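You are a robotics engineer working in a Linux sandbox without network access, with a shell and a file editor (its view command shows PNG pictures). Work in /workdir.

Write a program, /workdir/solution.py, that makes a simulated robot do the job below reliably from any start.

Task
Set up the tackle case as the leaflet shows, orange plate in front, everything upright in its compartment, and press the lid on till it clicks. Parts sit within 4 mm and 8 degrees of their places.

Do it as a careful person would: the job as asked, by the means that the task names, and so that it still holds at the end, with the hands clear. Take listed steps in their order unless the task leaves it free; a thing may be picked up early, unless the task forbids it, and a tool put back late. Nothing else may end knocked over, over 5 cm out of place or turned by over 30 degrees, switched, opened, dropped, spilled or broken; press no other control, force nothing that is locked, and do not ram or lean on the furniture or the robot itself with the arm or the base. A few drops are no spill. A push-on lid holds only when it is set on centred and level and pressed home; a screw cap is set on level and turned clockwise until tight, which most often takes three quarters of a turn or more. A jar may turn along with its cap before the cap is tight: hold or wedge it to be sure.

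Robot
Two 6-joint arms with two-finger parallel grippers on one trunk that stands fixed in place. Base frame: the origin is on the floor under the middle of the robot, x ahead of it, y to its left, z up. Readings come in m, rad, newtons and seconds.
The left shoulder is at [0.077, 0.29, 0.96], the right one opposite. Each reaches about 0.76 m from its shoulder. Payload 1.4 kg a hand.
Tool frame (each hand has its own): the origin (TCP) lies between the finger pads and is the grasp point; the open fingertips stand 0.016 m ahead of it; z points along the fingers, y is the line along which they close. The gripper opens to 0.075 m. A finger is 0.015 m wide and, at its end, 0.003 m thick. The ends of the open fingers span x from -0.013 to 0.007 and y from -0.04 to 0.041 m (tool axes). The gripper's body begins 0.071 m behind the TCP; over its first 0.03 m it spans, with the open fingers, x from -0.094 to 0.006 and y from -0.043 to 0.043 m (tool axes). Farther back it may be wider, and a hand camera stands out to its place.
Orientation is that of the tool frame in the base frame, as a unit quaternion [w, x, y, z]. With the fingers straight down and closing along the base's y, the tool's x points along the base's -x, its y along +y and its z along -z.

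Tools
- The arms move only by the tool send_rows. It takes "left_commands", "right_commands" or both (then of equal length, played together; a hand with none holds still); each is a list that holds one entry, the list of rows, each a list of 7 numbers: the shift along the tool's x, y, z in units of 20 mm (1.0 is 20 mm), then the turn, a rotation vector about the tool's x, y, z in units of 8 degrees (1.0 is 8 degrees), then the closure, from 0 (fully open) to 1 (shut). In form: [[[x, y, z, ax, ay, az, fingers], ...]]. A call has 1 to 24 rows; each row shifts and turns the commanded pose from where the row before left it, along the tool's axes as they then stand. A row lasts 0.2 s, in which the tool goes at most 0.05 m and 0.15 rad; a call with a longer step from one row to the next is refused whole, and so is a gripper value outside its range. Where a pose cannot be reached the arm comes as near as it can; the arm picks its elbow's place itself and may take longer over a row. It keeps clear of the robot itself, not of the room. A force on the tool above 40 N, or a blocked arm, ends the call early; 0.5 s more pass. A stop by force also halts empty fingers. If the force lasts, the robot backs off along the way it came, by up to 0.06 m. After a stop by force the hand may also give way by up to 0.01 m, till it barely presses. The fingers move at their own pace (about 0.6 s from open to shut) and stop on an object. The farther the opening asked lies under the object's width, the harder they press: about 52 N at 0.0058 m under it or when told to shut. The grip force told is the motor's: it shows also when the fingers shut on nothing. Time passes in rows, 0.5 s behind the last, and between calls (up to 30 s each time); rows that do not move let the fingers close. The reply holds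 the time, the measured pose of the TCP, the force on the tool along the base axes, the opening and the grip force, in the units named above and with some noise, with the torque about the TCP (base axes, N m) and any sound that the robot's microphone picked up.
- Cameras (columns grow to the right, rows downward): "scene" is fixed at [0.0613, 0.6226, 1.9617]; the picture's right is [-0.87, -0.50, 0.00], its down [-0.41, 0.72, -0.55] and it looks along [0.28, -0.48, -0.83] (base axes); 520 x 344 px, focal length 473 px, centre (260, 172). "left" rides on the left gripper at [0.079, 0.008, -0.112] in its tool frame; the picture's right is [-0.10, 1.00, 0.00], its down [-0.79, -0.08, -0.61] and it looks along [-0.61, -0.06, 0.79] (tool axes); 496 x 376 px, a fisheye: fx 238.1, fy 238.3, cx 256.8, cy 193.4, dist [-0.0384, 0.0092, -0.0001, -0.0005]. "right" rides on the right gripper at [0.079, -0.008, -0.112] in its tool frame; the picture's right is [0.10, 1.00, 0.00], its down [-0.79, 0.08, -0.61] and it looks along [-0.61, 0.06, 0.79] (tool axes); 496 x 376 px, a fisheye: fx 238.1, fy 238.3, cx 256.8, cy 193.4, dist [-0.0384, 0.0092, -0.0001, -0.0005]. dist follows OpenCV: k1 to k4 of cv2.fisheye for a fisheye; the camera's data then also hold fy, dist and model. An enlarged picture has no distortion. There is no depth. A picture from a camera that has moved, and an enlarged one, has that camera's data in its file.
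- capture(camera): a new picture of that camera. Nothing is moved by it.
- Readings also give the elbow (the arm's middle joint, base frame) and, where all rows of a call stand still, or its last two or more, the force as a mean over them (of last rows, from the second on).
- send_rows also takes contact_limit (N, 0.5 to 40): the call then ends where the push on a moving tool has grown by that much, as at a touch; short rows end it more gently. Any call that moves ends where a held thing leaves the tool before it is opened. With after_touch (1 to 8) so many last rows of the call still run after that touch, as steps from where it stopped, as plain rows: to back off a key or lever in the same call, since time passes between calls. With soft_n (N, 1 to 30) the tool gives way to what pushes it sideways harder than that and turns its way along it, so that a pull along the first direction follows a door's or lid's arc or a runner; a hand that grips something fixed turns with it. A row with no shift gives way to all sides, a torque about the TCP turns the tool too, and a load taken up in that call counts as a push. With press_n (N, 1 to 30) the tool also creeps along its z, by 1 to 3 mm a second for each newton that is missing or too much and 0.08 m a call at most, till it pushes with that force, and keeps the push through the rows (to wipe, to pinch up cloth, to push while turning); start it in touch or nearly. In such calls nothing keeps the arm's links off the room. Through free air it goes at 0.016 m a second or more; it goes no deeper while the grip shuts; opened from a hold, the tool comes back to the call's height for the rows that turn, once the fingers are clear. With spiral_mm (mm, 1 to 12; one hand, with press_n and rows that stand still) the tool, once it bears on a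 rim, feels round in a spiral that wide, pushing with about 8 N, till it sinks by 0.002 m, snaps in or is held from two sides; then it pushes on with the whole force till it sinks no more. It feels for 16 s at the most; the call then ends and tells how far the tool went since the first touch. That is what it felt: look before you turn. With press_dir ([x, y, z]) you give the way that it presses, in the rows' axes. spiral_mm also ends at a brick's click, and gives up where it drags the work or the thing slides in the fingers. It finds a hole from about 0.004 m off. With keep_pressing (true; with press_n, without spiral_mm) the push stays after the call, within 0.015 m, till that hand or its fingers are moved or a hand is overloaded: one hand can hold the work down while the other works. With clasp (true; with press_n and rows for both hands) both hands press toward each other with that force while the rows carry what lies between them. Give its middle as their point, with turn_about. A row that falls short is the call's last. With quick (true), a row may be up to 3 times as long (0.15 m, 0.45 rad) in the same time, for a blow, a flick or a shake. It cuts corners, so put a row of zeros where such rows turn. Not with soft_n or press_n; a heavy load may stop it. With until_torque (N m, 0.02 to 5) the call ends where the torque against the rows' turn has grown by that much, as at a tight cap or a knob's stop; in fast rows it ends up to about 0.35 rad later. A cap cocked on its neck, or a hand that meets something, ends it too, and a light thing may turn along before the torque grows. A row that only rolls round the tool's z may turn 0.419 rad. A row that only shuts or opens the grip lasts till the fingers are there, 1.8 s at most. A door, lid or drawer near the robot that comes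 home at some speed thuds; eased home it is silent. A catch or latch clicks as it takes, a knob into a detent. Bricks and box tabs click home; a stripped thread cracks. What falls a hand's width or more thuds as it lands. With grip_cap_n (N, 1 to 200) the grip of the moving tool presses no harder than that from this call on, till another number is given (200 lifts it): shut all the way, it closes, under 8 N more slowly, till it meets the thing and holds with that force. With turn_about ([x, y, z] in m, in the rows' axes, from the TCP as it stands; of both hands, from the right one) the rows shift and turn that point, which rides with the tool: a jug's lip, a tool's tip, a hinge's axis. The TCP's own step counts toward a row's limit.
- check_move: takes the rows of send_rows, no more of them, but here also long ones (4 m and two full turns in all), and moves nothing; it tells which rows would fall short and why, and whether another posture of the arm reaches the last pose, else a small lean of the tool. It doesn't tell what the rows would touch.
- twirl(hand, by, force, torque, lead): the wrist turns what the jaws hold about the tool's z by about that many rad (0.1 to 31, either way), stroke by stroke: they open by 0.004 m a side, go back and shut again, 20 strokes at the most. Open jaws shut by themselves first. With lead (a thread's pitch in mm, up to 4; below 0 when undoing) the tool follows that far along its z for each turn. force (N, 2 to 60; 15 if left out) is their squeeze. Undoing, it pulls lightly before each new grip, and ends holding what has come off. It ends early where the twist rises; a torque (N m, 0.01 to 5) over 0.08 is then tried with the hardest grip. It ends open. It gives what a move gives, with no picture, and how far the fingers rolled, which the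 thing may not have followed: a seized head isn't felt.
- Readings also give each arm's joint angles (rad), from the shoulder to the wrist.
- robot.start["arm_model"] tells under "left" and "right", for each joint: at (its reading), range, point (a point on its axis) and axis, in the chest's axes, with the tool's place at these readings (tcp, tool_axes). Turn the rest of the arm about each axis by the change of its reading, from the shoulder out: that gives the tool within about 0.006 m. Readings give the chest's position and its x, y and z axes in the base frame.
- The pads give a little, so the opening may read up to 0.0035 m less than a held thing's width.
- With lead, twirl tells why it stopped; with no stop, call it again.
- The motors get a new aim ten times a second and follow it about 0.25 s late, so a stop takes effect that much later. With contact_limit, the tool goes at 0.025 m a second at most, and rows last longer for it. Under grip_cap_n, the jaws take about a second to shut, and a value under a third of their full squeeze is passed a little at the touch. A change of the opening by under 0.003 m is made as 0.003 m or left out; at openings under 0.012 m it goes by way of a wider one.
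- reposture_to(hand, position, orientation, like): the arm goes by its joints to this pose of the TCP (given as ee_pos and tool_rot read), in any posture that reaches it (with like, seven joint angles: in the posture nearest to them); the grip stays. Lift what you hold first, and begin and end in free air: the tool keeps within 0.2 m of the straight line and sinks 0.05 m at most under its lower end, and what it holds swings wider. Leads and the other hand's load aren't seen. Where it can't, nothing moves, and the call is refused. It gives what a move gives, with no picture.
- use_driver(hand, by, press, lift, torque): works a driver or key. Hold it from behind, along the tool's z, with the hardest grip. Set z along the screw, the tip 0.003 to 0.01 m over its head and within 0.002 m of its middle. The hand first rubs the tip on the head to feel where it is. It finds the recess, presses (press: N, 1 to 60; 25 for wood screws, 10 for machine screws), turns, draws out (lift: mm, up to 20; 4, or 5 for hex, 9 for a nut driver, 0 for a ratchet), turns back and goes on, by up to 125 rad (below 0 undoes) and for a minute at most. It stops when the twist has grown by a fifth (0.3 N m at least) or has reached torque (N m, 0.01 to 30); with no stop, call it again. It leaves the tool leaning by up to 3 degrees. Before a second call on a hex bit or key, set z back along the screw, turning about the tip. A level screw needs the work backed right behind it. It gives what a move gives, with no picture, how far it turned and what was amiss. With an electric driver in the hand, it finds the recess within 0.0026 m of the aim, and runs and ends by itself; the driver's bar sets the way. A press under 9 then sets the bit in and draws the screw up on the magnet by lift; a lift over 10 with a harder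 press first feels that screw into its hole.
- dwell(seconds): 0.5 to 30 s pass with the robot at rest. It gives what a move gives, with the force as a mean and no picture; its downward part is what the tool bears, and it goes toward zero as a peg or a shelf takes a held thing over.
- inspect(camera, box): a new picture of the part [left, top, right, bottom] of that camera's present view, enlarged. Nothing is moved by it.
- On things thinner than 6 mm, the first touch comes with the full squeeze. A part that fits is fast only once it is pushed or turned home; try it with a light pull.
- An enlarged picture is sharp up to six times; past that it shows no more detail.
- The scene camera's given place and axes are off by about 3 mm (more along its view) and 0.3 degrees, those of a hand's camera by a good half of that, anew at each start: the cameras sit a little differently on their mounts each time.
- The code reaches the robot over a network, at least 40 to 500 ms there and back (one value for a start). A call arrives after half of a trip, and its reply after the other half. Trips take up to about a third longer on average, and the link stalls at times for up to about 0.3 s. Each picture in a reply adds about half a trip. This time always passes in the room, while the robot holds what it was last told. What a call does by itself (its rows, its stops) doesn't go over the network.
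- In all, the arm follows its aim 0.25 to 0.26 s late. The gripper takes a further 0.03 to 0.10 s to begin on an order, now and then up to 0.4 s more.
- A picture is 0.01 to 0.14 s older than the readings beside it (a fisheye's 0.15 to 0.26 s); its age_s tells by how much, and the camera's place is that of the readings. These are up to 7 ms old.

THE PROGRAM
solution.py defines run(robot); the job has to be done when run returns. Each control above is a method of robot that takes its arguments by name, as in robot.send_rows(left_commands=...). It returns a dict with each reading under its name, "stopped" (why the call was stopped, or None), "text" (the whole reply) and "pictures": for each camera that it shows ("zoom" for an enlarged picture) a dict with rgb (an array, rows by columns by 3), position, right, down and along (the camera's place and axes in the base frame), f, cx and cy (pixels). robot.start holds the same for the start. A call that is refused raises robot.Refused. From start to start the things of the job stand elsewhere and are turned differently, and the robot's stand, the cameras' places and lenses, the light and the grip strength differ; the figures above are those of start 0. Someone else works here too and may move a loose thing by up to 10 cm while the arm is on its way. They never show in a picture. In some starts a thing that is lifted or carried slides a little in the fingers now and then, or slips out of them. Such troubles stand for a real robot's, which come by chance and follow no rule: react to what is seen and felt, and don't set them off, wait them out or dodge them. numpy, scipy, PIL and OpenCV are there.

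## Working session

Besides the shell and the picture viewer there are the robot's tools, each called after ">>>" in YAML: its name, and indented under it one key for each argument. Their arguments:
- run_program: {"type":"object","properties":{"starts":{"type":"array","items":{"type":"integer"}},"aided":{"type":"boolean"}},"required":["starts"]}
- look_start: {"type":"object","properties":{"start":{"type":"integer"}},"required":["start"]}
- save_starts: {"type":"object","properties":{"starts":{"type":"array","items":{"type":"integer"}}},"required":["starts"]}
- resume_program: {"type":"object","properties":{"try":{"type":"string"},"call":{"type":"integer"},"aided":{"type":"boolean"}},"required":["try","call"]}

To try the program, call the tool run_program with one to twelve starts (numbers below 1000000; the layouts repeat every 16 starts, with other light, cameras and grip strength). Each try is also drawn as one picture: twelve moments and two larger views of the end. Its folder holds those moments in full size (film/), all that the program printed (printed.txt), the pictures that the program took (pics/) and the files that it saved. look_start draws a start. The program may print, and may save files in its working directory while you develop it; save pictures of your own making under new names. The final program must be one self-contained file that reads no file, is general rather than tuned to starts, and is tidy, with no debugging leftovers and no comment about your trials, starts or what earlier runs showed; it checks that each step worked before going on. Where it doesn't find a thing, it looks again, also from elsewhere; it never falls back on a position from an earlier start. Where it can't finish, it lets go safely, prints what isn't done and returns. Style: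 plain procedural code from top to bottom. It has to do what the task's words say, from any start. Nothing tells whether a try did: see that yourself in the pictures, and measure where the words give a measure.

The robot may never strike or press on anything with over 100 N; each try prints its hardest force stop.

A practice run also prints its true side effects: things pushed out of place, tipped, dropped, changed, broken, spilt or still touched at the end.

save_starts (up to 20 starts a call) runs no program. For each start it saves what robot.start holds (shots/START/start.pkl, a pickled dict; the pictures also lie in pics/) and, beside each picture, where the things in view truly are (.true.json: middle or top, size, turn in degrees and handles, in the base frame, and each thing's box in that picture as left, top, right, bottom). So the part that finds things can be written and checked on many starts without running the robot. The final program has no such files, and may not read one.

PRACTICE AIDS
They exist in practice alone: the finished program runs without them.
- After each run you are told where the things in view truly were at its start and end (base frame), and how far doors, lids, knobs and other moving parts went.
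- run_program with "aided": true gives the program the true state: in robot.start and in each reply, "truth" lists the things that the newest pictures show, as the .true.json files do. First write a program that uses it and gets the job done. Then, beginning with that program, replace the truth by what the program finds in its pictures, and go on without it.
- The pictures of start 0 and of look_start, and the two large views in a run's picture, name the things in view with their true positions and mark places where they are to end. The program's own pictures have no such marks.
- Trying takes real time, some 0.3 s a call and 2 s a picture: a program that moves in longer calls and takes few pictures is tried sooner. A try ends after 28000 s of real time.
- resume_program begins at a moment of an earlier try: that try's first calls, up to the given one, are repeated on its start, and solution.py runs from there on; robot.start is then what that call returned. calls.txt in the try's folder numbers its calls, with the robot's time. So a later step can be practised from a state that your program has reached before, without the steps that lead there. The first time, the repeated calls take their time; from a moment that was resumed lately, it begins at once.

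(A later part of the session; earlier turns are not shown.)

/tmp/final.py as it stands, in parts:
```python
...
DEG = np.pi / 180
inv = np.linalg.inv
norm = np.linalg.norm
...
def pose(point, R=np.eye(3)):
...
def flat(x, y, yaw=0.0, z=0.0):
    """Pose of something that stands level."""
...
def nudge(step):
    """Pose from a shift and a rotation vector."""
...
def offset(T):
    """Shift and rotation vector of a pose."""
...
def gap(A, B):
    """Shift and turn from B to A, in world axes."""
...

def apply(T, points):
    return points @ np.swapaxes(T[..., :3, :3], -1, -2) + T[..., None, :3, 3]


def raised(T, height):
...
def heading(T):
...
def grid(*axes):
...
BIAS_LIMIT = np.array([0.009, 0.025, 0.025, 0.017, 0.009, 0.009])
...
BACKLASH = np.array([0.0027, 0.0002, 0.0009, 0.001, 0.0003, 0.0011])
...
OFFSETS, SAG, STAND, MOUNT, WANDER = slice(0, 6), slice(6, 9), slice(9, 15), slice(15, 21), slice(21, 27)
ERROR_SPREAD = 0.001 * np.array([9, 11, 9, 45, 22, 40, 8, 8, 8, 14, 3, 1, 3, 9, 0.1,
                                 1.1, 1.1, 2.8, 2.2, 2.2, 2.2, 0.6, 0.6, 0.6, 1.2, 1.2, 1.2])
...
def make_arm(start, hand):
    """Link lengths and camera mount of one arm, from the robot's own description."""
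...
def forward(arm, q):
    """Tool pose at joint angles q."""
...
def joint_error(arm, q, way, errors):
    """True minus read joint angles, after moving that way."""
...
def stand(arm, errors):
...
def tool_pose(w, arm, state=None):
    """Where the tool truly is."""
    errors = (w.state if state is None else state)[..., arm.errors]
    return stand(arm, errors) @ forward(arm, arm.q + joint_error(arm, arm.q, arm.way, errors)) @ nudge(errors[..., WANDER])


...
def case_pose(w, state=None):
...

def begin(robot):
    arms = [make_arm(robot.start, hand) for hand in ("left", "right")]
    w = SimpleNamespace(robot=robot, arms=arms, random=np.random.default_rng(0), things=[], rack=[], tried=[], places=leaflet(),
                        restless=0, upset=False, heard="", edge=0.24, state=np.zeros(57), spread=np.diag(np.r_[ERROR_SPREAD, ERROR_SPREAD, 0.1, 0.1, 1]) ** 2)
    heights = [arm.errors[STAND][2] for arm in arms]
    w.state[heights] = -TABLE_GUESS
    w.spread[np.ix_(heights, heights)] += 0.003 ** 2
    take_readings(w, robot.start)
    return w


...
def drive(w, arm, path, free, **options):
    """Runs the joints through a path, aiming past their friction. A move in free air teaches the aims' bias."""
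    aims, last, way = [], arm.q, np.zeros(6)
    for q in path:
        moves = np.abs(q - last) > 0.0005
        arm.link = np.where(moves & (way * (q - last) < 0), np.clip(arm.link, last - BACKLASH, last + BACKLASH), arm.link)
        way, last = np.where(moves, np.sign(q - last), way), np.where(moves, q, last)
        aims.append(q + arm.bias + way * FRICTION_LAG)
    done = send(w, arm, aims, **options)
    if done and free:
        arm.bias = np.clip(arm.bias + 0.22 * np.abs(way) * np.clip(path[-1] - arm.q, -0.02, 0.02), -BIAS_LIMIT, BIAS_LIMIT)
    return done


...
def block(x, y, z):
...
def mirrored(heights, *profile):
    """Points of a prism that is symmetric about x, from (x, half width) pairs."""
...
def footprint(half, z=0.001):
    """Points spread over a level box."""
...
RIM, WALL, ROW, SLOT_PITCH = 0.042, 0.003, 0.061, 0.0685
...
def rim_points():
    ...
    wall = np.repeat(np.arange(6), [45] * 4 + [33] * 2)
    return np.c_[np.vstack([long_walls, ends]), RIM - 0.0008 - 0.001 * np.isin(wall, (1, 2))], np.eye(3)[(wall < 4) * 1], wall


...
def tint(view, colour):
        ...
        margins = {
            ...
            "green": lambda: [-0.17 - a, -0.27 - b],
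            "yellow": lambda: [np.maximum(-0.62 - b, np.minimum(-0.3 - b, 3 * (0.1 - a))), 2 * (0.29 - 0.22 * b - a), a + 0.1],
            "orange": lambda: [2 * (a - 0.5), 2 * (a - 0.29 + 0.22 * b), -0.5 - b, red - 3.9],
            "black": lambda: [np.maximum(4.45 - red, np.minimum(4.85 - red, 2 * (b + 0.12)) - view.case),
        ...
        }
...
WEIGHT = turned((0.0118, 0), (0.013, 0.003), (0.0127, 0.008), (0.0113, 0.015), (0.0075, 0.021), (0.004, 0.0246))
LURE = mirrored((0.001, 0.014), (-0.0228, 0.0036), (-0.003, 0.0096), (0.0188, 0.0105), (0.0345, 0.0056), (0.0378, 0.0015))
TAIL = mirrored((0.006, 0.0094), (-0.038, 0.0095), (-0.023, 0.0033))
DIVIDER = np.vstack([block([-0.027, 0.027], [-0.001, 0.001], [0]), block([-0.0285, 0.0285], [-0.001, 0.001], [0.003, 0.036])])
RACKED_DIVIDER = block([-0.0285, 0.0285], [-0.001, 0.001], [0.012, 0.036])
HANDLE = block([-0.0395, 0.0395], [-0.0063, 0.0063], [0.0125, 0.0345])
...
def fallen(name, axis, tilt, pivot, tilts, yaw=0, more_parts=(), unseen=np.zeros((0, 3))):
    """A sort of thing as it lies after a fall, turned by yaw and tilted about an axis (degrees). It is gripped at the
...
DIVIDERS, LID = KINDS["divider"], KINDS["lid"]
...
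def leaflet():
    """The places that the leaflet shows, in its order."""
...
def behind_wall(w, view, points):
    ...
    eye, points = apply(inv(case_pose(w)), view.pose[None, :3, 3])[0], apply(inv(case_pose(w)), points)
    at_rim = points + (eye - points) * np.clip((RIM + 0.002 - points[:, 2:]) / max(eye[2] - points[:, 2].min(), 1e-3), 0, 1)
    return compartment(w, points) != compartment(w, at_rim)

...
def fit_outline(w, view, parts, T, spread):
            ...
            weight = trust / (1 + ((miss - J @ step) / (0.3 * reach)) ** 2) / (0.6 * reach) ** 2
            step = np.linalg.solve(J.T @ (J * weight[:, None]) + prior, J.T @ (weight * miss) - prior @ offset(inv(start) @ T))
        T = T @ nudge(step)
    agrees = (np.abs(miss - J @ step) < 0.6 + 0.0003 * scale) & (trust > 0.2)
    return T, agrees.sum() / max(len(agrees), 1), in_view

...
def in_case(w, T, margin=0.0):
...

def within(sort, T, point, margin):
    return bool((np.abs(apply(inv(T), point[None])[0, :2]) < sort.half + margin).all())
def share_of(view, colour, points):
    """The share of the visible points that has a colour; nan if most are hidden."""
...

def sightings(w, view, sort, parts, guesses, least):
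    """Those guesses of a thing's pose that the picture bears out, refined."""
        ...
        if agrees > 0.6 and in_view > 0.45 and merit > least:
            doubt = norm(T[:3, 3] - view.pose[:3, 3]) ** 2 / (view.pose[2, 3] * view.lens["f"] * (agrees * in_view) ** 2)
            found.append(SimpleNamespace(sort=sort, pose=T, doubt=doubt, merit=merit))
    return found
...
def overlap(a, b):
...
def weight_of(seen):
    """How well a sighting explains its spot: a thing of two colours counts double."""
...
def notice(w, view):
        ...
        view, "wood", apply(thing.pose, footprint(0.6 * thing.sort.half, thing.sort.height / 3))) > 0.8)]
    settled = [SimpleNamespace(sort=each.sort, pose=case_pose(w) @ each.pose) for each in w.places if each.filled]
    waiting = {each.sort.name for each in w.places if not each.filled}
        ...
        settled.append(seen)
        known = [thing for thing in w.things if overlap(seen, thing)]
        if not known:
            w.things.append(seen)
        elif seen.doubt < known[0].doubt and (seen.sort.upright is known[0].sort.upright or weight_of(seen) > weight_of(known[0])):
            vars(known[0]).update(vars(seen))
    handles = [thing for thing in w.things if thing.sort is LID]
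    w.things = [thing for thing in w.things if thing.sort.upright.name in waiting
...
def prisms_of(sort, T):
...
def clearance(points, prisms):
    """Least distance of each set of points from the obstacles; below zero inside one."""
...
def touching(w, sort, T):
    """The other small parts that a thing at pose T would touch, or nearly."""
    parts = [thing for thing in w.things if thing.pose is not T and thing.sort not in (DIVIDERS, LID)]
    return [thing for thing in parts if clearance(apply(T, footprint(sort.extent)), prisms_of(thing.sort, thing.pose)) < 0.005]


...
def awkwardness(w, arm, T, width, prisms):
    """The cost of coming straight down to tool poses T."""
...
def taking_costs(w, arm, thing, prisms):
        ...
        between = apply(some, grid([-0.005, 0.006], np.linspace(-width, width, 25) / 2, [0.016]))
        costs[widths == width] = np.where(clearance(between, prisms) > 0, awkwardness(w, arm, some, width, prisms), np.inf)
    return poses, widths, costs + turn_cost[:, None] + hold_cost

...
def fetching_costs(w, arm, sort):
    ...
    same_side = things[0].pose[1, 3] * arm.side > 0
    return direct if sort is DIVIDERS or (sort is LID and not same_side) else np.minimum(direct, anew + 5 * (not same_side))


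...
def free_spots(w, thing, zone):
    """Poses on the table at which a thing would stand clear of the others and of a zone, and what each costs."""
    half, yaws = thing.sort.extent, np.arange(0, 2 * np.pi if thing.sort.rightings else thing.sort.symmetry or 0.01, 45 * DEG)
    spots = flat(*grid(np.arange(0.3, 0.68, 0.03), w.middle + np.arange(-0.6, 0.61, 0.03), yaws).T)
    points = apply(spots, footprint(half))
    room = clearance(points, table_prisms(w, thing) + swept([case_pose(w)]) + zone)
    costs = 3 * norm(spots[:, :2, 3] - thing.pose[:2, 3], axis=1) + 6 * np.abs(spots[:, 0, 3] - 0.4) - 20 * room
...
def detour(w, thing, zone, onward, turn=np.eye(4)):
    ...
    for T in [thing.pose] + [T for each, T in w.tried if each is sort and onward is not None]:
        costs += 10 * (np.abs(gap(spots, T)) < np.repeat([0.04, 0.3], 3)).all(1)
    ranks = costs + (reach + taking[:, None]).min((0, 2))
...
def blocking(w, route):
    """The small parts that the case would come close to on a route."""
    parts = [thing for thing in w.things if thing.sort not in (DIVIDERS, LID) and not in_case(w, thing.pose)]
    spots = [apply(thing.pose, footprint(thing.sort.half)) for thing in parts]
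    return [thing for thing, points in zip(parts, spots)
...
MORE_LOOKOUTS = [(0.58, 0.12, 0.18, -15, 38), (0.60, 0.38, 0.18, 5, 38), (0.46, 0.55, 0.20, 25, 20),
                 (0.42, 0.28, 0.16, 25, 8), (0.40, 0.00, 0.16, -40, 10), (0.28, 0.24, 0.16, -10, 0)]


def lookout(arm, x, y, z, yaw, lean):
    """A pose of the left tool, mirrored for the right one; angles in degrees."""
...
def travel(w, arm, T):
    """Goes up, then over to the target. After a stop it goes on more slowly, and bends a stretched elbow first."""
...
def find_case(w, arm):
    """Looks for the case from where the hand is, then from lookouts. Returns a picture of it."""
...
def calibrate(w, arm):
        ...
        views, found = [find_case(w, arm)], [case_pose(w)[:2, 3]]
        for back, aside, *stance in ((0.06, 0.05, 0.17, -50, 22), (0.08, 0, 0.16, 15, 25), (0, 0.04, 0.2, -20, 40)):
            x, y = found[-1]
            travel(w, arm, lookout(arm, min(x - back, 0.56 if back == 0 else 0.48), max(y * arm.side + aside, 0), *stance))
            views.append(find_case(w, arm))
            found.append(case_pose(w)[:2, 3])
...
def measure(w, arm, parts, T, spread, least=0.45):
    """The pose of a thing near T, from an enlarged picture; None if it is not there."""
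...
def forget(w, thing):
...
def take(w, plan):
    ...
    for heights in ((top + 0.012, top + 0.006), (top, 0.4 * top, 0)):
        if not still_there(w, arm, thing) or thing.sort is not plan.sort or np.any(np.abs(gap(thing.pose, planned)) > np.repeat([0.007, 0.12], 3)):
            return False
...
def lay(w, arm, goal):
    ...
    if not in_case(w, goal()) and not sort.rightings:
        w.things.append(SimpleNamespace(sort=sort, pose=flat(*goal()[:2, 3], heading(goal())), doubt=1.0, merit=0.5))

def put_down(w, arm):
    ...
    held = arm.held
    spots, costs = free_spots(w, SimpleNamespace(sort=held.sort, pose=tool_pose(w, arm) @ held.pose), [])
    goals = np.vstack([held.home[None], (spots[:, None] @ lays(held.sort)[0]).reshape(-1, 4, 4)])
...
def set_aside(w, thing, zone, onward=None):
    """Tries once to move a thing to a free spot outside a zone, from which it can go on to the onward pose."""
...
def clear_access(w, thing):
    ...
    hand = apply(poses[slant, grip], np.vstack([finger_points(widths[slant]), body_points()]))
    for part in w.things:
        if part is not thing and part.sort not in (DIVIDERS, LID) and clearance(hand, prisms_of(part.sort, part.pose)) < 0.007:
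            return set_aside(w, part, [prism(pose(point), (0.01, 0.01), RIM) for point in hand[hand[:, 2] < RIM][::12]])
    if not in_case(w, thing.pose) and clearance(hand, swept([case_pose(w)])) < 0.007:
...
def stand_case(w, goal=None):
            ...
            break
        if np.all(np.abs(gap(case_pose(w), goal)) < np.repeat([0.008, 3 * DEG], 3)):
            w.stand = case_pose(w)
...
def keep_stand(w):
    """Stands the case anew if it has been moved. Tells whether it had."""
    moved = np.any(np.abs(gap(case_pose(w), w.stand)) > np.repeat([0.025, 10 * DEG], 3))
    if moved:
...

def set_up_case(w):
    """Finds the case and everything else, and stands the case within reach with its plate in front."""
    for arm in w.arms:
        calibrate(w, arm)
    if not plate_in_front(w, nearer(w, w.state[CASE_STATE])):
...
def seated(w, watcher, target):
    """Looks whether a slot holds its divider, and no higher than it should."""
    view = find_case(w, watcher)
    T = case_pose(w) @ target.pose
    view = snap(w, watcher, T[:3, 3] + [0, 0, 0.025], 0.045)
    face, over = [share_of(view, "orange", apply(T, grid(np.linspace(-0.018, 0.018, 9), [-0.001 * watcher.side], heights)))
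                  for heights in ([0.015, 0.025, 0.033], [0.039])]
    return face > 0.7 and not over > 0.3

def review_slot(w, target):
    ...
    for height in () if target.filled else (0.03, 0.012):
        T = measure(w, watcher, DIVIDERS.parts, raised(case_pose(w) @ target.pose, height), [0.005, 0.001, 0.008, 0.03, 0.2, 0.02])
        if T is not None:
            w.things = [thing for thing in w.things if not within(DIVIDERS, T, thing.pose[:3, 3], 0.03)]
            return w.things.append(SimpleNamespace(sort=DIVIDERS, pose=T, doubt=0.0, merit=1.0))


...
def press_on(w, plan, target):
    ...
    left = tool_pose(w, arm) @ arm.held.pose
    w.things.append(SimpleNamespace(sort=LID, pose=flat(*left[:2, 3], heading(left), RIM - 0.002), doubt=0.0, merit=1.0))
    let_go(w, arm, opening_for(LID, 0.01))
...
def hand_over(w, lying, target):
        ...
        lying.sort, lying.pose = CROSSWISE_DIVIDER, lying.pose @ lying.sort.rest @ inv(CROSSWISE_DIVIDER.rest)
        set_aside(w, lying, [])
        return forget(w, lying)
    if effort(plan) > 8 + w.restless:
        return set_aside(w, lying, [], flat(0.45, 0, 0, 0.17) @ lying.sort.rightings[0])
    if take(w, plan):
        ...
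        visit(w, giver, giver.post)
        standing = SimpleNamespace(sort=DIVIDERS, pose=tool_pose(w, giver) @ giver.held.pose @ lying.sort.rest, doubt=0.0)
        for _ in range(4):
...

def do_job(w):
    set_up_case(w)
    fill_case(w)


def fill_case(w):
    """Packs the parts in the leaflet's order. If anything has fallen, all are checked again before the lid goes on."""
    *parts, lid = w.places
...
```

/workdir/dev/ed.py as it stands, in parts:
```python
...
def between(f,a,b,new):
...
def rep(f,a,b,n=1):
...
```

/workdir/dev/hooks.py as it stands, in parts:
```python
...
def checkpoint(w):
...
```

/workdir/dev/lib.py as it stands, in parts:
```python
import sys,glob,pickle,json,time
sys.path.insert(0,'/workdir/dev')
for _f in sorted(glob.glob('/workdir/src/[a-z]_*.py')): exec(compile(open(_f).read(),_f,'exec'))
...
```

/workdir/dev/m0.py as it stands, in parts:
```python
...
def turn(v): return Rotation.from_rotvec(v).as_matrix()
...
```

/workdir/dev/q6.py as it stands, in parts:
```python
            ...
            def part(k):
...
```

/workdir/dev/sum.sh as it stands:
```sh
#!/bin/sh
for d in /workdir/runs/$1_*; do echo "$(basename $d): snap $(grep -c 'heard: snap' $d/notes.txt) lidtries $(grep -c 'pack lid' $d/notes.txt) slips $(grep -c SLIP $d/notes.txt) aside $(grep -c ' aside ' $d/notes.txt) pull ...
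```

```bash
cd /workdir; cp -r src /tmp/src_before_tidy; cat > /tmp/e8.py <<'E'
import sys; sys.path.insert(0,'/workdir/dev')
from ed import *
A,B,C,D,E='a_base.py','b_cam.py','c_things.py','d_plan.py','e_work.py'
rep(A,'''    return stand(arm, errors) @ forward(arm, arm.q + joint_error(arm, arm.q, arm.way, errors)) @ nudge(errors[..., WANDER])
''','''    q = arm.q + joint_error(arm, arm.q, arm.way, errors)
    return stand(arm, errors) @ forward(arm, q) @ nudge(errors[..., WANDER])
''')
between('src/'+A,'def begin(robot):','    heights = [arm.errors','''def begin(robot):
    """All that is known of the world, w. It is upset once anything has fallen. It grows restless, and varies its
    choices, as a step is repeated. The table reaches from edge to back."""
    arms = [make_arm(robot.start, hand) for hand in ("left", "right")]
    w = SimpleNamespace(
        robot=robot, arms=arms, places=leaflet(), things=[], rack=[], tried=[], heard="",
        upset=False, restless=0, random=np.random.default_rng(0), edge=0.24, back=None, middle=None, stand=None,
        state=np.zeros(57), spread=np.diag(np.r_[ERROR_SPREAD, ERROR_SPREAD, 0.1, 0.1, 1]) ** 2)
''')
rep(A,'''        arm.link = np.where(moves & (way * (q - last) < 0), np.clip(arm.link, last - BACKLASH, last + BACKLASH), arm.link)
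''','''        reverses = moves & (way * (q - last) < 0)
        arm.link = np.where(reverses, np.clip(arm.link, last - BACKLASH, last + BACKLASH), arm.link)
''')
rep(A,'''        arm.bias = np.clip(arm.bias + 0.22 * np.abs(way) * np.clip(path[-1] - arm.q, -0.02, 0.02), -BIAS_LIMIT, BIAS_LIMIT)
''','''        short = np.abs(way) * np.clip(path[-1] - arm.q, -0.02, 0.02)
        arm.bias = np.clip(arm.bias + 0.22 * short, -BIAS_LIMIT, BIAS_LIMIT)
''')
rep(B,'''    return np.c_[np.vstack([long_walls, ends]), RIM - 0.0008 - 0.001 * np.isin(wall, (1, 2))], np.eye(3)[(wall < 4) * 1], wall
''','''    heights = RIM - 0.0008 - 0.001 * np.isin(wall, (1, 2))
    return np.c_[np.vstack([long_walls, ends]), heights], np.eye(3)[(wall < 4) * 1], wall
''')
rep(B,'''np.minimum(-0.3 - b, 3 * (0.1 - a))), 2 * (0.29''','''np.minimum(-0.3 - b, 3 * (0.1 - a))),
                               2 * (0.29''')
rep(C,'''LURE = mirrored((0.001, 0.014), (-0.0228, 0.0036), (-0.003, 0.0096), (0.0188, 0.0105), (0.0345, 0.0056), (0.0378, 0.0015))''',
'''LURE = mirrored((0.001, 0.014),
                (-0.0228, 0.0036), (-0.003, 0.0096), (0.0188, 0.0105), (0.0345, 0.0056), (0.0378, 0.0015))''')
rep(C,'''[-0.001, 0.001], [0]), block([-0.0285''','''[-0.001, 0.001], [0]),
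                     block([-0.0285''')
rep(C,'''    at_rim = points + (eye - points) * np.clip((RIM + 0.002 - points[:, 2:]) / max(eye[2] - points[:, 2].min(), 1e-3), 0, 1)
''','''    share = (RIM + 0.002 - points[:, 2:]) / max(eye[2] - points[:, 2].min(), 1e-3)
    at_rim = points + (eye - points) * np.clip(share, 0, 1)
''')
rep(C,'''(J * weight[:, None]) + prior, J.T @ (weight * miss) - prior @ offset(inv(start) @ T))
        T = T @ nudge(step)
    agrees = (np.abs(miss - J @ step) < 0.6''','''(J * weight[:, None]) + prior,
                                   J.T @ (weight * miss) - prior @ offset(inv(start) @ T))
        T = T @ nudge(step)
    agrees = (np.abs(miss - J @ step) < 0.6''')
rep(C,'''            doubt = norm(T[:3, 3] - view.pose[:3, 3]) ** 2 / (view.pose[2, 3] * view.lens["f"] * (agrees * in_view) ** 2)
''','''            distance = norm(T[:3, 3] - view.pose[:3, 3])
            doubt = (distance / (agrees * in_view)) ** 2 / (view.pose[2, 3] * view.lens["f"])
''')
rep(C,'''        known = [thing for thing in w.things if overlap(seen, thing)]
        if not known:
            w.things.append(seen)
        elif seen.doubt < known[0].doubt and (seen.sort.upright is known[0].sort.upright or weight_of(seen) > weight_of(known[0])):
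            vars(known[0]).update(vars(seen))
''','''        known = next((thing for thing in w.things if overlap(seen, thing)), None)
        if known is None:
            w.things.append(seen)
        elif seen.doubt < known.doubt:
            if seen.sort.upright is known.sort.upright or weight_of(seen) > weight_of(known):
                vars(known).update(vars(seen))
''')
rep(D,'''    return [thing for thing in parts if clearance(apply(T, footprint(sort.extent)), prisms_of(thing.sort, thing.pose)) < 0.005]
''','''    points = apply(T, footprint(sort.extent))
    return [thing for thing in parts if clearance(points, prisms_of(thing.sort, thing.pose)) < 0.005]
''')
rep(D,'''        costs[widths == width] = np.where(clearance(between, prisms) > 0, awkwardness(w, arm, some, width, prisms), np.inf)
''','''        alone = clearance(between, prisms) > 0
        costs[widths == width] = np.where(alone, awkwardness(w, arm, some, width, prisms), np.inf)
''')
rep(D,'''    return direct if sort is DIVIDERS or (sort is LID and not same_side) else np.minimum(direct, anew + 5 * (not same_side))
''','''    if sort is DIVIDERS or (sort is LID and not same_side):
        return direct
    return np.minimum(direct, anew + 5 * (not same_side))
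''')
rep(D,'''    half, yaws = thing.sort.extent, np.arange(0, 2 * np.pi if thing.sort.rightings else thing.sort.symmetry or 0.01, 45 * DEG)
''','''    yaws = np.arange(0, 2 * np.pi if thing.sort.rightings else thing.sort.symmetry or 0.01, 45 * DEG)
''')
rep(D,'''    points = apply(spots, footprint(half))
''','''    points = apply(spots, footprint(thing.sort.extent))
''')
rep(E,'''        for back, aside, *stance in ((0.06, 0.05, 0.17, -50, 22), (0.08, 0, 0.16, 15, 25), (0, 0.04, 0.2, -20, 40)):
            x, y = found[-1]
            travel(w, arm, lookout(arm, min(x - back, 0.56 if back == 0 else 0.48), max(y * arm.side + aside, 0), *stance))
''','''        for back, farthest, aside, *stance in CALIBRATION_VIEWS:
            x, y = found[-1]
            travel(w, arm, lookout(arm, min(x - back, farthest), max(y * arm.side + aside, 0), *stance))
''')
rep(E,'''(0.28, 0.24, 0.16, -10, 0)]
''','''(0.28, 0.24, 0.16, -10, 0)]
CALIBRATION_VIEWS = [(0.06, 0.48, 0.05, 0.17, -50, 22), (0.08, 0.48, 0, 0.16, 15, 25), (0, 0.56, 0.04, 0.2, -20, 40)]
''')
rep(A,'''def apply(T, points):''','''def apart(A, B, shift, turn):
    """Whether two poses differ by more than that shift or turn."""
    return np.any(np.abs(gap(A, B)) > np.repeat([shift, turn], 3), -1)


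def apply(T, points):''')
rep(E,'''thing.sort is not plan.sort or np.any(np.abs(gap(thing.pose, planned)) > np.repeat([0.007, 0.12], 3)):''','''thing.sort is not plan.sort or apart(thing.pose, planned, 0.007, 0.12):''')
rep(E,'''np.all(np.abs(gap(case_pose(w), goal)) < np.repeat([0.008, 3 * DEG], 3)):''','''not apart(case_pose(w), goal, 0.008, 3 * DEG):''')
rep(E,'''np.any(np.abs(gap(case_pose(w), w.stand)) > np.repeat([0.025, 10 * DEG], 3))''','''apart(case_pose(w), w.stand, 0.025, 10 * DEG)''')
rep(D,'''(np.abs(gap(spots, T)) < np.repeat([0.04, 0.3], 3)).all(1)''','''~apart(spots, T, 0.04, 0.3)''')
rep(E,'''    for part in w.things:
        if part is not thing and part.sort not in (DIVIDERS, LID) and clearance(hand, prisms_of(part.sort, part.pose)) < 0.007:
''','''    for part in small_parts(w):
        if part is not thing and clearance(hand, prisms_of(part.sort, part.pose)) < 0.007:
''')
rep(D,'''    parts = [thing for thing in w.things if thing.pose is not T and thing.sort not in (DIVIDERS, LID)]
''','''    parts = [thing for thing in small_parts(w) if thing.pose is not T]
''')
rep(D,'''    parts = [thing for thing in w.things if thing.sort not in (DIVIDERS, LID) and not in_case(w, thing.pose)]
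''','''    parts = [thing for thing in small_parts(w) if not in_case(w, thing.pose)]
''')
rep(C,'''def within(sort, T, point, margin):''','''def small_parts(w):
    return [thing for thing in w.things if thing.sort not in (DIVIDERS, LID)]


def within(sort, T, point, margin):''')
rep(E,'''    face, over = [share_of(view, "orange", apply(T, grid(np.linspace(-0.018, 0.018, 9), [-0.001 * watcher.side], heights)))
                  for heights in ([0.015, 0.025, 0.033], [0.039])]
''','''    across = np.linspace(-0.018, 0.018, 9)
    face, over = [share_of(view, "orange", apply(T, grid(across, [-0.001 * watcher.side], heights)))
                  for heights in ([0.015, 0.025, 0.033], [0.039])]
''')
rep(E,'''    view = find_case(w, watcher)
    T = case_pose(w) @ target.pose
''','''    find_case(w, watcher)
    T = case_pose(w) @ target.pose
''')
rep(E,'''        T = measure(w, watcher, DIVIDERS.parts, raised(case_pose(w) @ target.pose, height), [0.005, 0.001, 0.008, 0.03, 0.2, 0.02])
''','''        guess = raised(case_pose(w) @ target.pose, height)
        T = measure(w, watcher, DIVIDERS.parts, guess, [0.005, 0.001, 0.008, 0.03, 0.2, 0.02])
''')
rep(E,'''            return w.things.append(SimpleNamespace(sort=DIVIDERS, pose=T, doubt=0.0, merit=1.0))
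''','''            w.things.append(sighting(DIVIDERS, T))
            break
''')
rep(C,'''def sightings(w, view''','''def sighting(sort, T, doubt=0.0, merit=1.0):
    """A loose thing: the doubt is about its pose, the merit is how well the picture matched its sort."""
    return SimpleNamespace(sort=sort, pose=T, doubt=doubt, merit=merit)


def sightings(w, view''')
rep(C,'''SimpleNamespace(sort=sort, pose=T, doubt=doubt, merit=merit))''','''sighting(sort, T, doubt, merit))''')
rep(C,'''SimpleNamespace(sort=each.sort, pose=case_pose(w) @ each.pose)''','''sighting(each.sort, case_pose(w) @ each.pose)''')
rep(E,'''SimpleNamespace(sort=LID, pose=flat(*left[:2, 3], heading(left), RIM - 0.002), doubt=0.0, merit=1.0)''','''sighting(LID, flat(*left[:2, 3], heading(left), RIM - 0.002))''')
rep(E,'''SimpleNamespace(sort=DIVIDERS, pose=tool_pose(w, giver) @ giver.held.pose @ lying.sort.rest, doubt=0.0)''','''sighting(DIVIDERS, tool_pose(w, giver) @ giver.held.pose @ lying.sort.rest)''')
rep(E,'''SimpleNamespace(sort=sort, pose=flat(*goal()[:2, 3], heading(goal())), doubt=1.0, merit=0.5)''','''sighting(sort, flat(*goal()[:2, 3], heading(goal())), doubt=1.0, merit=0.5)''')
rep(E,'''SimpleNamespace(sort=held.sort, pose=tool_pose(w, arm) @ held.pose)''','''sighting(held.sort, tool_pose(w, arm) @ held.pose)''')
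rep(E,'''def do_job(w):
    set_up_case(w)
    checkpoint(w)
    fill_case(w)


''','')
rep(E,'''        do_job(w)
''','''        set_up_case(w)
        checkpoint(w)
        fill_case(w)
''')
rep(E,'''        set_aside(w, lying, [])
        return forget(w, lying)
''','''        set_aside(w, lying, [])
        forget(w, lying)
        return
''')
E
python3 /tmp/e8.py; python3 dev/final.py /tmp/final.py; dev/mk.sh
```

```text
(no output)
```

>>> run_program:
  starts: [146,147,148,149,150,151,152,153]

```text
start 146: the program ran to its end; ended at 1429 s after 885 calls; force stops 0; side effects: none; picture: runs/059_start146/film.png
truly, at the start (base frame, m): tackle case middle [0.616, 0.066, 0.761], turned 79.0 degrees; divider middle [0.381, -0.216, 0.766], turned -91.0 degrees; divider middle [0.381, -0.252, 0.766], turned -91.0 degrees; divider middle [0.381, -0.288, 0.766], turned -91.0 degrees; divider middle [0.381, -0.324, 0.766], turned -91.0 degrees; divider middle [0.38, -0.36, 0.766], turned -91.0 degrees; divider middle [0.38, -0.396, 0.766], turned -91.0 degrees; gold jigging lure middle [0.385, 0.222, 0.748], turned 55.0 degrees; teal jigging lure middle [0.596, 0.436, 0.748], turned 96.0 degrees; green bait pot middle [0.508, 0.334, 0.752], turned 43.0 degrees; blue line spool middle [0.595, 0.349, 0.749], turned -36.0 degrees; blue line spool middle [0.443, -0.081, 0.749], turned -113.0 degrees; black bait pot middle [0.42, 0.314, 0.752], turned 3.0 degrees; red bobber middle [0.397, 0.059, 0.757], turned -71.0 degrees; yellow bobber middle [0.454, 0.215, 0.757], turned 148.0 degrees; pink depth weight middle [0.773, 0.246, 0.755], turned -65.0 degrees
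truly, at the end (base frame, m): tackle case middle [0.428, 0.067, 0.761], turned -88.0 degrees; divider middle [0.491, 0.071, 0.762], turned -88.0 degrees; divider middle [0.368, 0.065, 0.762], turned -88.0 degrees; divider middle [0.371, -0.004, 0.762], turned -88.0 degrees; divider middle [0.365, 0.133, 0.762], turned -88.0 degrees; divider middle [0.433, -0.001, 0.762], turned -87.0 degrees; divider middle [0.426, 0.136, 0.762], turned -88.0 degrees; gold jigging lure middle [0.487, 0.138, 0.752], turned -88.0 degrees; teal jigging lure middle [0.492, 0.0, 0.752], turned -87.0 degrees; green bait pot middle [0.424, 0.171, 0.756], turned 30.0 degrees; blue line spool middle [0.429, 0.099, 0.753], turned -48.0 degrees; blue line spool middle [0.431, 0.036, 0.753], turned -140.0 degrees; black bait pot middle [0.434, -0.036, 0.756], turned -9.0 degrees; red bobber middle [0.363, 0.168, 0.761], turned -98.0 degrees; yellow bobber middle [0.367, 0.099, 0.761], turned 150.0 degrees; pink depth weight middle [0.371, 0.029, 0.759], turned -65.0 degrees

start 147: the program ran to its end; ended at 1268 s after 798 calls; force stops 0; side effects: none; picture: runs/059_start147/film.png
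truly, at the start (base frame, m): tackle case middle [0.569, -0.124, 0.761], turned -87.0 degrees; divider middle [0.337, -0.305, 0.766], turned -76.0 degrees; divider middle [0.346, -0.34, 0.766], turned -76.0 degrees; divider middle [0.355, -0.375, 0.766], turned -76.0 degrees; divider middle [0.364, -0.41, 0.766], turned -76.0 degrees; divider middle [0.372, -0.445, 0.766], turned -76.0 degrees; divider middle [0.381, -0.48, 0.766], turned -76.0 degrees; gold jigging lure middle [0.404, -0.073, 0.748], turned 125.0 degrees; teal jigging lure middle [0.347, 0.108, 0.748], turned 177.0 degrees; green bait pot middle [0.424, 0.009, 0.752], turned -102.0 degrees; blue line spool middle [0.551, 0.256, 0.749], turned 94.0 degrees; blue line spool middle [0.412, -0.172, 0.749], turned -170.0 degrees; black bait pot middle [0.311, 0.184, 0.752], turned -89.0 degrees; red bobber middle [0.617, 0.09, 0.757], turned -150.0 degrees; yellow bobber middle [0.515, 0.127, 0.757], turned -99.0 degrees; pink depth weight middle [0.709, 0.181, 0.755], turned 81.0 degrees
truly, at the end (base frame, m): tackle case middle [0.438, -0.074, 0.761], turned -91.0 degrees; divider middle [0.377, -0.142, 0.762], turned -91.0 degrees; divider middle [0.379, -0.005, 0.762], turned -91.0 degrees; divider middle [0.378, -0.074, 0.762], turned -91.0 degrees; divider middle [0.438, -0.143, 0.762], turned -91.0 degrees; divider middle [0.44, -0.006, 0.762], turned -90.0 degrees; divider middle [0.5, -0.075, 0.762], turned -91.0 degrees; gold jigging lure middle [0.5, -0.007, 0.752], turned -91.0 degrees; teal jigging lure middle [0.499, -0.145, 0.752], turned -91.0 degrees; green bait pot middle [0.441, 0.028, 0.756], turned -73.0 degrees; blue line spool middle [0.439, -0.105, 0.753], turned 93.0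 degrees; blue line spool middle [0.44, -0.042, 0.753], turned 175.0 degrees; black bait pot middle [0.436, -0.179, 0.756], turned -150.0 degrees; red bobber middle [0.38, 0.03, 0.761], turned -136.0 degrees; yellow bobber middle [0.379, -0.039, 0.761], turned -84.0 degrees; pink depth weight middle [0.378, -0.109, 0.759], turned 155.0 degrees

start 148: the program ran to its end; ended at 1568 s after 910 calls; force stops 1, the hardest at 40 N; side effects: none; picture: runs/059_start148/film.png
truly, at the start (base frame, m): tackle case middle [0.607, 0.048, 0.761], turned -89.0 degrees; divider middle [0.463, -0.227, 0.766], turned -88.0 degrees; divider middle [0.464, -0.263, 0.766], turned -88.0 degrees; divider middle [0.465, -0.299, 0.766], turned -88.0 degrees; divider middle [0.467, -0.335, 0.766], turned -88.0 degrees; divider middle [0.468, -0.37, 0.766], turned -88.0 degrees; divider middle [0.469, -0.406, 0.766], turned -88.0 degrees; gold jigging lure middle [0.692, 0.259, 0.748], turned 73.0 degrees; teal jigging lure middle [0.47, 0.366, 0.748], turned -129.0 degrees; green bait pot middle [0.435, 0.211, 0.752], turned 50.0 degrees; blue line spool middle [0.707, 0.486, 0.749], turned 67.0 degrees; blue line spool middle [0.435, -0.095, 0.749], turned 62.0 degrees; black bait pot middle [0.782, 0.318, 0.752], turned 156.0 degrees; red bobber middle [0.54, 0.265, 0.757], turned -66.0 degrees; yellow bobber middle [0.756, 0.389, 0.757], turned 6.0 degrees; pink depth weight middle [0.553, 0.338, 0.755], turned -39.0 degrees
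truly, at the end (base frame, m): tackle case middle [0.464, 0.056, 0.761], turned -81.0 degrees; divider middle [0.416, -0.022, 0.762], turned -81.0 degrees; divider middle [0.406, 0.046, 0.762], turned -81.0 degrees; divider middle [0.395, 0.114, 0.762], turned -81.0 degrees; divider middle [0.476, -0.011, 0.762], turned -81.0 degrees; divider middle [0.455, 0.124, 0.762], turned -81.0 degrees; divider middle [0.526, 0.066, 0.762], turned -81.0 degrees; gold jigging lure middle [0.514, 0.132, 0.752], turned -81.0 degrees; teal jigging lure middle [0.537, -0.005, 0.752], turned -81.0 degrees; green bait pot middle [0.448, 0.158, 0.756], turned 74.0 degrees; blue line spool middle [0.473, 0.025, 0.753], turned 46.0 degrees; blue line spool middle [0.46, 0.088, 0.753], turned 55.0 degrees; black bait pot middle [0.482, -0.047, 0.756], turned 135.0 degrees; red bobber middle [0.389, 0.148, 0.761], turned -57.0 degrees; yellow bobber middle [0.399, 0.081, 0.761], turned 15.0 degrees; pink depth weight middle [0.41, 0.013, 0.759], turned -37.0 degrees

start 149: the program ran to its end; ended at 1227 s after 774 calls; force stops 0; side effects: none; picture: runs/059_start149/film.png
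truly, at the start (base frame, m): tackle case middle [0.55, -0.027, 0.761], turned -93.0 degrees; divider middle [0.37, -0.3, 0.766], turned -90.0 degrees; divider middle [0.37, -0.336, 0.766], turned -90.0 degrees; divider middle [0.37, -0.372, 0.766], turned -90.0 degrees; divider middle [0.37, -0.408, 0.766], turned -90.0 degrees; divider middle [0.37, -0.444, 0.766], turned -90.0 degrees; divider middle [0.37, -0.48, 0.766], turned -90.0 degrees; gold jigging lure middle [0.732, 0.192, 0.748], turned 174.0 degrees; teal jigging lure middle [0.373, 0.132, 0.748], turned -150.0 degrees; green bait pot middle [0.4, 0.018, 0.752], turned -116.0 degrees; blue line spool middle [0.43, 0.359, 0.749], turned -168.0 degrees; blue line spool middle [0.362, -0.198, 0.749], turned -180.0 degrees; black bait pot middle [0.518, 0.335, 0.752], turned -29.0 degrees; red bobber middle [0.308, -0.359, 0.757], turned 5.0 degrees; yellow bobber middle [0.551, 0.241, 0.757], turned -88.0 degrees; pink depth weight middle [0.607, 0.185, 0.755], turned 61.0 degrees
truly, at the end (base frame, m): tackle case middle [0.441, -0.013, 0.761], turned -89.0 degrees; divider middle [0.381, 0.054, 0.762], turned -89.0 degrees; divider middle [0.381, -0.014, 0.762], turned -89.0 degrees; divider middle [0.382, -0.083, 0.762], turned -89.0 degrees; divider middle [0.503, -0.012, 0.762], turned -89.0 degrees; divider middle [0.443, -0.081, 0.762], turned -89.0 degrees; divider middle [0.442, 0.055, 0.762], turned -89.0 degrees; gold jigging lure middle [0.5, 0.055, 0.752], turned -90.0 degrees; teal jigging lure middle [0.506, -0.081, 0.752], turned -89.0 degrees; green bait pot middle [0.441, 0.09, 0.756], turned -85.0 degrees; blue line spool middle [0.441, 0.019, 0.753], turned 178.0 degrees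; blue line spool middle [0.444, -0.045, 0.753], turned 106.0 degrees; black bait pot middle [0.442, -0.116, 0.756], turned -29.0 degrees; red bobber middle [0.38, 0.089, 0.761], turned 96.0 degrees; yellow bobber middle [0.382, 0.02, 0.761], turned -87.0 degrees; pink depth weight middle [0.382, -0.048, 0.759], turned 77.0 degrees

start 150: the program ran to its end; ended at 1502 s after 977 calls; force stops 0; side effects: none; picture: runs/059_start150/film.png
truly, at the start (base frame, m): tackle case middle [0.544, -0.104, 0.761], turned -90.0 degrees; divider middle [0.345, -0.329, 0.766], turned -84.0 degrees; divider middle [0.348, -0.365, 0.766], turned -84.0 degrees; divider middle [0.352, -0.401, 0.766], turned -84.0 degrees; divider middle [0.356, -0.437, 0.766], turned -84.0 degrees; divider middle [0.359, -0.472, 0.766], turned -84.0 degrees; divider middle [0.363, -0.508, 0.766], turned -84.0 degrees; gold jigging lure middle [0.581, 0.333, 0.748], turned 44.0 degrees; teal jigging lure middle [0.399, -0.065, 0.748], turned 83.0 degrees; green bait pot middle [0.59, 0.155, 0.752], turned -113.0 degrees; blue line spool middle [0.414, 0.18, 0.749], turned 137.0 degrees; blue line spool middle [0.31, -0.238, 0.749], turned 169.0 degrees; black bait pot middle [0.406, -0.179, 0.752], turned -73.0 degrees; red bobber middle [0.366, 0.11, 0.757], turned -96.0 degrees; yellow bobber middle [0.393, 0.042, 0.757], turned -89.0 degrees; pink depth weight middle [0.734, 0.142, 0.755], turned -55.0 degrees
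truly, at the end (base frame, m): tackle case middle [0.443, -0.072, 0.761], turned -90.0 degrees; divider middle [0.384, -0.14, 0.762], turned -90.0 degrees; divider middle [0.383, -0.072, 0.762], turned -90.0 degrees; divider middle [0.384, -0.004, 0.762], turned -90.0 degrees; divider middle [0.444, -0.003, 0.762], turned -90.0 degrees; divider middle [0.506, -0.071, 0.762], turned -90.0 degrees; divider middle [0.445, -0.14, 0.762], turned -90.0 degrees; gold jigging lure middle [0.504, -0.004, 0.752], turned -90.0 degrees; teal jigging lure middle [0.508, -0.14, 0.752], turned -93.0 degrees; green bait pot middle [0.447, 0.03, 0.756], turned -98.0 degrees; blue line spool middle [0.444, -0.04, 0.753], turned 76.0 degrees; blue line spool middle [0.443, -0.104, 0.753], turned 64.0 degrees; black bait pot middle [0.445, -0.174, 0.756], turned -58.0 degrees; red bobber middle [0.384, 0.032, 0.761], turned -96.0 degrees; yellow bobber middle [0.384, -0.037, 0.761], turned -119.0 degrees; pink depth weight middle [0.384, -0.107, 0.759], turned -116.0 degrees

start 151: the program ran to its end; ended at 1291 s after 565 calls; force stops 5, the hardest at 40 N; side effects: none; picture: runs/059_start151/film.png
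truly, at the start (base frame, m): tackle case middle [0.662, 0.055, 0.761], turned -91.0 degrees; divider middle [0.492, -0.081, 0.766], turned -93.0 degrees; divider middle [0.49, -0.117, 0.766], turned -93.0 degrees; divider middle [0.488, -0.153, 0.766], turned -93.0 degrees; divider middle [0.486, -0.189, 0.766], turned -93.0 degrees; divider middle [0.484, -0.225, 0.766], turned -93.0 degrees; divider middle [0.482, -0.26, 0.766], turned -93.0 degrees; gold jigging lure middle [0.649, 0.415, 0.748], turned -112.0 degrees; teal jigging lure middle [0.491, 0.403, 0.748], turned -75.0 degrees; green bait pot middle [0.468, 0.246, 0.752], turned -30.0 degrees; blue line spool middle [0.644, 0.301, 0.749], turned -180.0 degrees; blue line spool middle [0.474, 0.18, 0.749], turned 92.0 degrees; black bait pot middle [0.426, 0.101, 0.752], turned -119.0 degrees; red bobber middle [0.531, 0.048, 0.757], turned -87.0 degrees; yellow bobber middle [0.473, 0.021, 0.757], turned 137.0 degrees; pink depth weight middle [0.757, 0.36, 0.755], turned -11.0 degrees
truly, at the end (base frame, m): tackle case middle [0.479, 0.098, 0.761], turned -90.0 degrees; divider middle [0.542, 0.098, 0.762], turned -90.0 degrees; divider middle [0.48, 0.166, 0.762], turned -90.0 degrees; divider middle [0.42, 0.167, 0.762], turned -90.0 degrees; divider middle [0.481, 0.029, 0.762], turned -90.0 degrees; divider middle [0.419, 0.029, 0.762], turned -90.0 degrees; divider middle [0.419, 0.098, 0.762], turned -90.0 degrees; gold jigging lure middle [0.643, 0.419, 0.748], turned -122.0 degrees; teal jigging lure middle [0.491, 0.403, 0.748], turned -75.0 degrees; green bait pot middle [0.451, 0.653, 0.752], turned 15.0 degrees; blue line spool middle [0.644, 0.301, 0.749], turned -180.0 degrees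; blue line spool middle [0.452, 0.535, 0.749], turned 137.0 degrees; black bait pot middle [0.453, -0.366, 0.752], turned 179.0 degrees; red bobber middle [0.423, 0.356, 0.757], turned -71.0 degrees; yellow bobber middle [0.42, 0.295, 0.757], turned 151.0 degrees; pink depth weight middle [0.757, 0.36, 0.755], turned -11.0 degrees
Stopped: the left arm is blocked. Not in place: gold lure, teal lure, green pot, spool, spool, black pot, red bobber, yellow bobber, pink weight, purple weight, lid

start 152: the program ran to its end; ended at 1345 s after 856 calls; force stops 0; side effects: none; picture: runs/059_start152/film.png
truly, at the start (base frame, m): tackle case middle [0.574, 0.047, 0.761], turned -86.0 degrees; divider middle [0.423, -0.224, 0.766], turned -90.0 degrees; divider middle [0.423, -0.26, 0.766], turned -90.0 degrees; divider middle [0.422, -0.296, 0.766], turned -90.0 degrees; divider middle [0.422, -0.332, 0.766], turned -90.0 degrees; divider middle [0.422, -0.368, 0.766], turned -90.0 degrees; divider middle [0.422, -0.404, 0.766], turned -90.0 degrees; gold jigging lure middle [0.726, 0.476, 0.748], turned 139.0 degrees; teal jigging lure middle [0.387, 0.245, 0.748], turned 72.0 degrees; green bait pot middle [0.42, 0.076, 0.752], turned 112.0 degrees; blue line spool middle [0.699, 0.288, 0.749], turned 148.0 degrees; blue line spool middle [0.422, -0.069, 0.749], turned 157.0 degrees; black bait pot middle [0.503, 0.402, 0.752], turned -4.0 degrees; red bobber middle [0.445, -0.162, 0.757], turned -60.0 degrees; yellow bobber middle [0.427, 0.367, 0.757], turned -153.0 degrees; pink depth weight middle [0.716, 0.153, 0.755], turned 18.0 degrees
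truly, at the end (base frame, m): tackle case middle [0.434, 0.04, 0.761], turned -88.0 degrees; divider middle [0.434, 0.109, 0.762], turned -88.0 degrees; divider middle [0.497, 0.041, 0.762], turned -88.0 degrees; divider middle [0.375, 0.038, 0.762], turned -88.0 degrees; divider middle [0.377, -0.03, 0.762], turned -88.0 degrees; divider middle [0.372, 0.106, 0.762], turned -88.0 degrees; divider middle [0.438, -0.029, 0.762], turned -88.0 degrees; gold jigging lure middle [0.493, 0.11, 0.752], turned -88.0 degrees; teal jigging lure middle [0.498, -0.027, 0.752], turned -88.0 degrees; green bait pot middle [0.432, 0.143, 0.756], turned 143.0 degrees; blue line spool middle [0.437, 0.007, 0.753], turned 134.0 degrees; blue line spool middle [0.435, 0.072, 0.753], turned 129.0 degrees; black bait pot middle [0.438, -0.066, 0.756], turned -2.0 degrees; red bobber middle [0.372, 0.143, 0.761], turned -73.0 degrees; yellow bobber middle [0.373, 0.072, 0.761], turned -151.0 degrees; pink depth weight middle [0.375, 0.004, 0.759], turned 5.0 degrees

start 153: the program ran to its end; ended at 2270 s after 1053 calls; force stops 0; side effects: none; picture: runs/059_start153/film.png
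truly, at the start (base frame, m): tackle case middle [0.563, -0.063, 0.761], turned 98.0 degrees; divider middle [0.428, -0.272, 0.766], turned -94.0 degrees; divider middle [0.425, -0.308, 0.766], turned -94.0 degrees; divider middle [0.422, -0.344, 0.766], turned -94.0 degrees; divider middle [0.42, -0.38, 0.766], turned -94.0 degrees; divider middle [0.417, -0.416, 0.766], turned -94.0 degrees; divider middle [0.414, -0.452, 0.766], turned -94.0 degrees; gold jigging lure middle [0.729, 0.24, 0.748], turned -27.0 degrees; teal jigging lure middle [0.612, 0.133, 0.748], turned 178.0 degrees; green bait pot middle [0.581, 0.321, 0.752], turned 98.0 degrees; blue line spool middle [0.444, 0.367, 0.749], turned 95.0 degrees; blue line spool middle [0.387, -0.121, 0.749], turned 88.0 degrees; black bait pot middle [0.595, 0.201, 0.752], turned 66.0 degrees; red bobber middle [0.384, -0.008, 0.757], turned 1.0 degrees; yellow bobber middle [0.503, 0.212, 0.757], turned 87.0 degrees; pink depth weight middle [0.453, 0.144, 0.755], turned 19.0 degrees
truly, at the end (base frame, m): tackle case middle [0.483, -0.053, 0.761], turned -92.0 degrees; divider middle [0.546, -0.055, 0.762], turned -92.0 degrees; divider middle [0.424, -0.051, 0.762], turned -92.0 degrees; divider middle [0.487, 0.016, 0.762], turned -92.0 degrees; divider middle [0.422, -0.119, 0.762], turned -92.0 degrees; divider middle [0.482, -0.121, 0.762], turned -92.0 degrees; divider middle [0.426, 0.018, 0.762], turned -92.0 degrees; gold jigging lure middle [0.537, 0.003, 0.752], turned -102.0 degrees; teal jigging lure middle [0.612, 0.133, 0.748], turned 178.0 degrees; green bait pot middle [0.581, 0.321, 0.752], turned 98.0 degrees; blue line spool middle [0.444, 0.367, 0.749], turned 95.0 degrees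; blue line spool middle [0.398, -0.573, 0.749], turned 28.0 degrees; black bait pot middle [0.525, 0.168, 0.752], turned 76.0 degrees; red bobber middle [0.37, 0.146, 0.757], turned 16.0 degrees; yellow bobber middle [0.503, 0.212, 0.757], turned 87.0 degrees; pink depth weight middle [0.453, 0.144, 0.755], turned 19.0 degrees
Stopped: the gold lure could not be put in its place. Not in place: gold lure, teal lure, green pot, spool, spool, black pot, red bobber, yellow bobber, pink weight, purple weight, lid
```

```bash
cd /workdir; dev/sum.sh 059; tail -32 runs/059_start151/notes.txt | cut -c1-220
```

```text
059_start146: snap 1 lidtries 1 slips 0 aside 6 pull 0 packs 21 stops 0 moved 0 heard:       1 heard: snap 
059_start147: snap 1 lidtries 1 slips 0 aside 5 pull 0 packs 19 stops 0 moved 0 heard:       1 heard: snap 
059_start148: snap 1 lidtries 1 slips 0 aside 11 pull 0 packs 26 stops 1 moved 0 heard:       1 heard: snap 
059_start149: snap 1 lidtries 1 slips 0 aside 3 pull 0 packs 20 stops 0 moved 0 heard:       1 heard: snap 
059_start150: snap 1 lidtries 1 slips 2 aside 5 pull 0 packs 20 stops 2 moved 0 heard:       1 heard: snap 
059_start151: snap 0 lidtries 0 slips 0 aside 9 pull 0 packs 10 stops 5 moved 0 heard: 
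059_start152: snap 1 lidtries 1 slips 0 aside 6 pull 0 packs 22 stops 0 moved 0 heard:       1 heard: snap 
059_start153: snap 0 lidtries 0 slips 1 aside 7 pull 0 packs 9 stops 1 moved 0 heard: 
412 pack divider ('right', array([ 0.459, -0.242]), np.float64(0.3), 15)
417 measure 0.4 0.89 0.01
417 pack divider ('right', array([ 0.48 , -0.223]), np.float64(0.4), 20)
422 measure 0.82 1 1
425 measure 0.79 1 0.97
428 sunk [ 3.4 -0.4  1.2  8.8 10.2  0.5]
429 width 0.0015
441 measure 0.95 0.76 1
441 watched [ 0.4 -0.   0.7 -0.   3.2  0. ]
450 slot [ -0.3  -0.9  32.5  -8.1 -44.8   0.4]
451 slot [ -0.5   0.2  30.4  -0.9 -45.1   1.2]
452 slot [-1.3 -0.2 21.6 -0.2 -2.8 -3.2]
454 depth 0.1303
457 up 0.016 [ -4.7  -0.4 -15.3]
460 seated 1 0
460 CK 460
460 pack gold lure None
460 aside gold lure [0.647 0.415] ('left', array([0.42 , 0.444]), np.float64(3.2))
467 measure 0.72 0.69 0.75
470 measure 0.95 0.79 0.92
470 pack gold lure None
470 aside gold lure [0.642 0.419] ('left', array([0.51 , 0.504]), np.float64(1.2))
478 STOP stopped (left hand): the force on the tool passed its limit at 40 N (the readings are from after the stop); the commanded pose is now the measured one
485 STOP stopped (left hand): the force on the tool passed its limit at 40 N (the readings are from after the stop); the commanded pose is now the measured one
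496 STOP stopped (left hand): the force on the tool passed its limit at 40 N (the readings are from after the stop); the commanded pose is now the measured one
503 measure 0.95 0.79 0.92
508 measure 0.94 0.78 0.92
514 sunk [-40.7 -16.6 -29.4  -7.6  -0.5 -11. ]
514 pack gold lure None
514 aside gold lure [0.642 0.419] ('left', array([0.51 , 0.504]), np.float64(1.4))
514 STOP stopped (left hand): the force on the tool passed its limit at 40 N (the readings are from after the stop); the commanded pose is now the measured one
552 STOP stopped (left hand): the force on the tool passed its limit at 40 N (the readings are from after the stop); the commanded pose is now the measured one
```

```bash
cd /workdir; awk '/pack gold/{f=1} f' runs/059_start153/notes.txt | grep -v "measure\| up \| width" | cut -c1-200 | head -70
```

```text
364 pack gold lure None
364 aside gold lure [0.719 0.241] ('left', array([0.42 , 0.537]), np.float64(3.0))
375 sunk [ 1.6  0.6  0.1 -1.3  2.1 -0.9]
384 grip [ 1.3 -0.6 -0.2  0.4  1.3 16.9]
390 laid [ 1.1  0.5  2.4  2.  -5.6 -0.6]
395 pack gold lure ('left', array([0.423, 0.541]), np.float64(4.4), 35)
405 sunk [-1.5 -0.4 -1.1  1.5  0.6  2.7]
412 grip [-1.  -0.2 -0.4 -2.8 -0.6 -9.8]
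418 laid [ 2.5 -1.3  2.9 -1.5 -4.2 -3.8]
422 laid [ 0.9 -0.1  2.6  1.5 -0.8 -1. ]
429 in place gold lure [ 3.7  2.2 -0.4 -0.  -0.  -6.4] None
432 in place gold lure [ 3.6  2.3 -0.6 -0.   0.  -4.5] None
433 pack gold lure ('right', array([0.542, 0.011]), np.float64(5.3), 35)
446 sunk [-1.8 -0.6 -1.7 -3.1  0.3 -1.1]
448 SLIP [0.544 0.005 0.081]
462 closer []
494 closer []
546 closer []
577 closer []
588 closer []
620 closer []
660 closer []
660 aside yellow bobber at 135, 0 [0.538 0.001] ('left', array([0.39 , 0.477]), np.float64(0.7))
717 closer []
748 closer []
779 closer []
779 aside yellow bobber at 84, 0 [0.519 0.001] None
783 closer [('yellow bobber', np.float64(0.99))]
794 closer []
826 closer []
878 closer []
918 closer []
918 aside yellow bobber at 135, 0 [0.538 0.001] ('left', array([0.42 , 0.477]), np.float64(0.5))
963 closer []
963 aside yellow bobber at 135, 0 [0.538 0.001] ('left', array([0.39 , 0.477]), np.float64(1.5))
1020 closer []
1051 closer []
```

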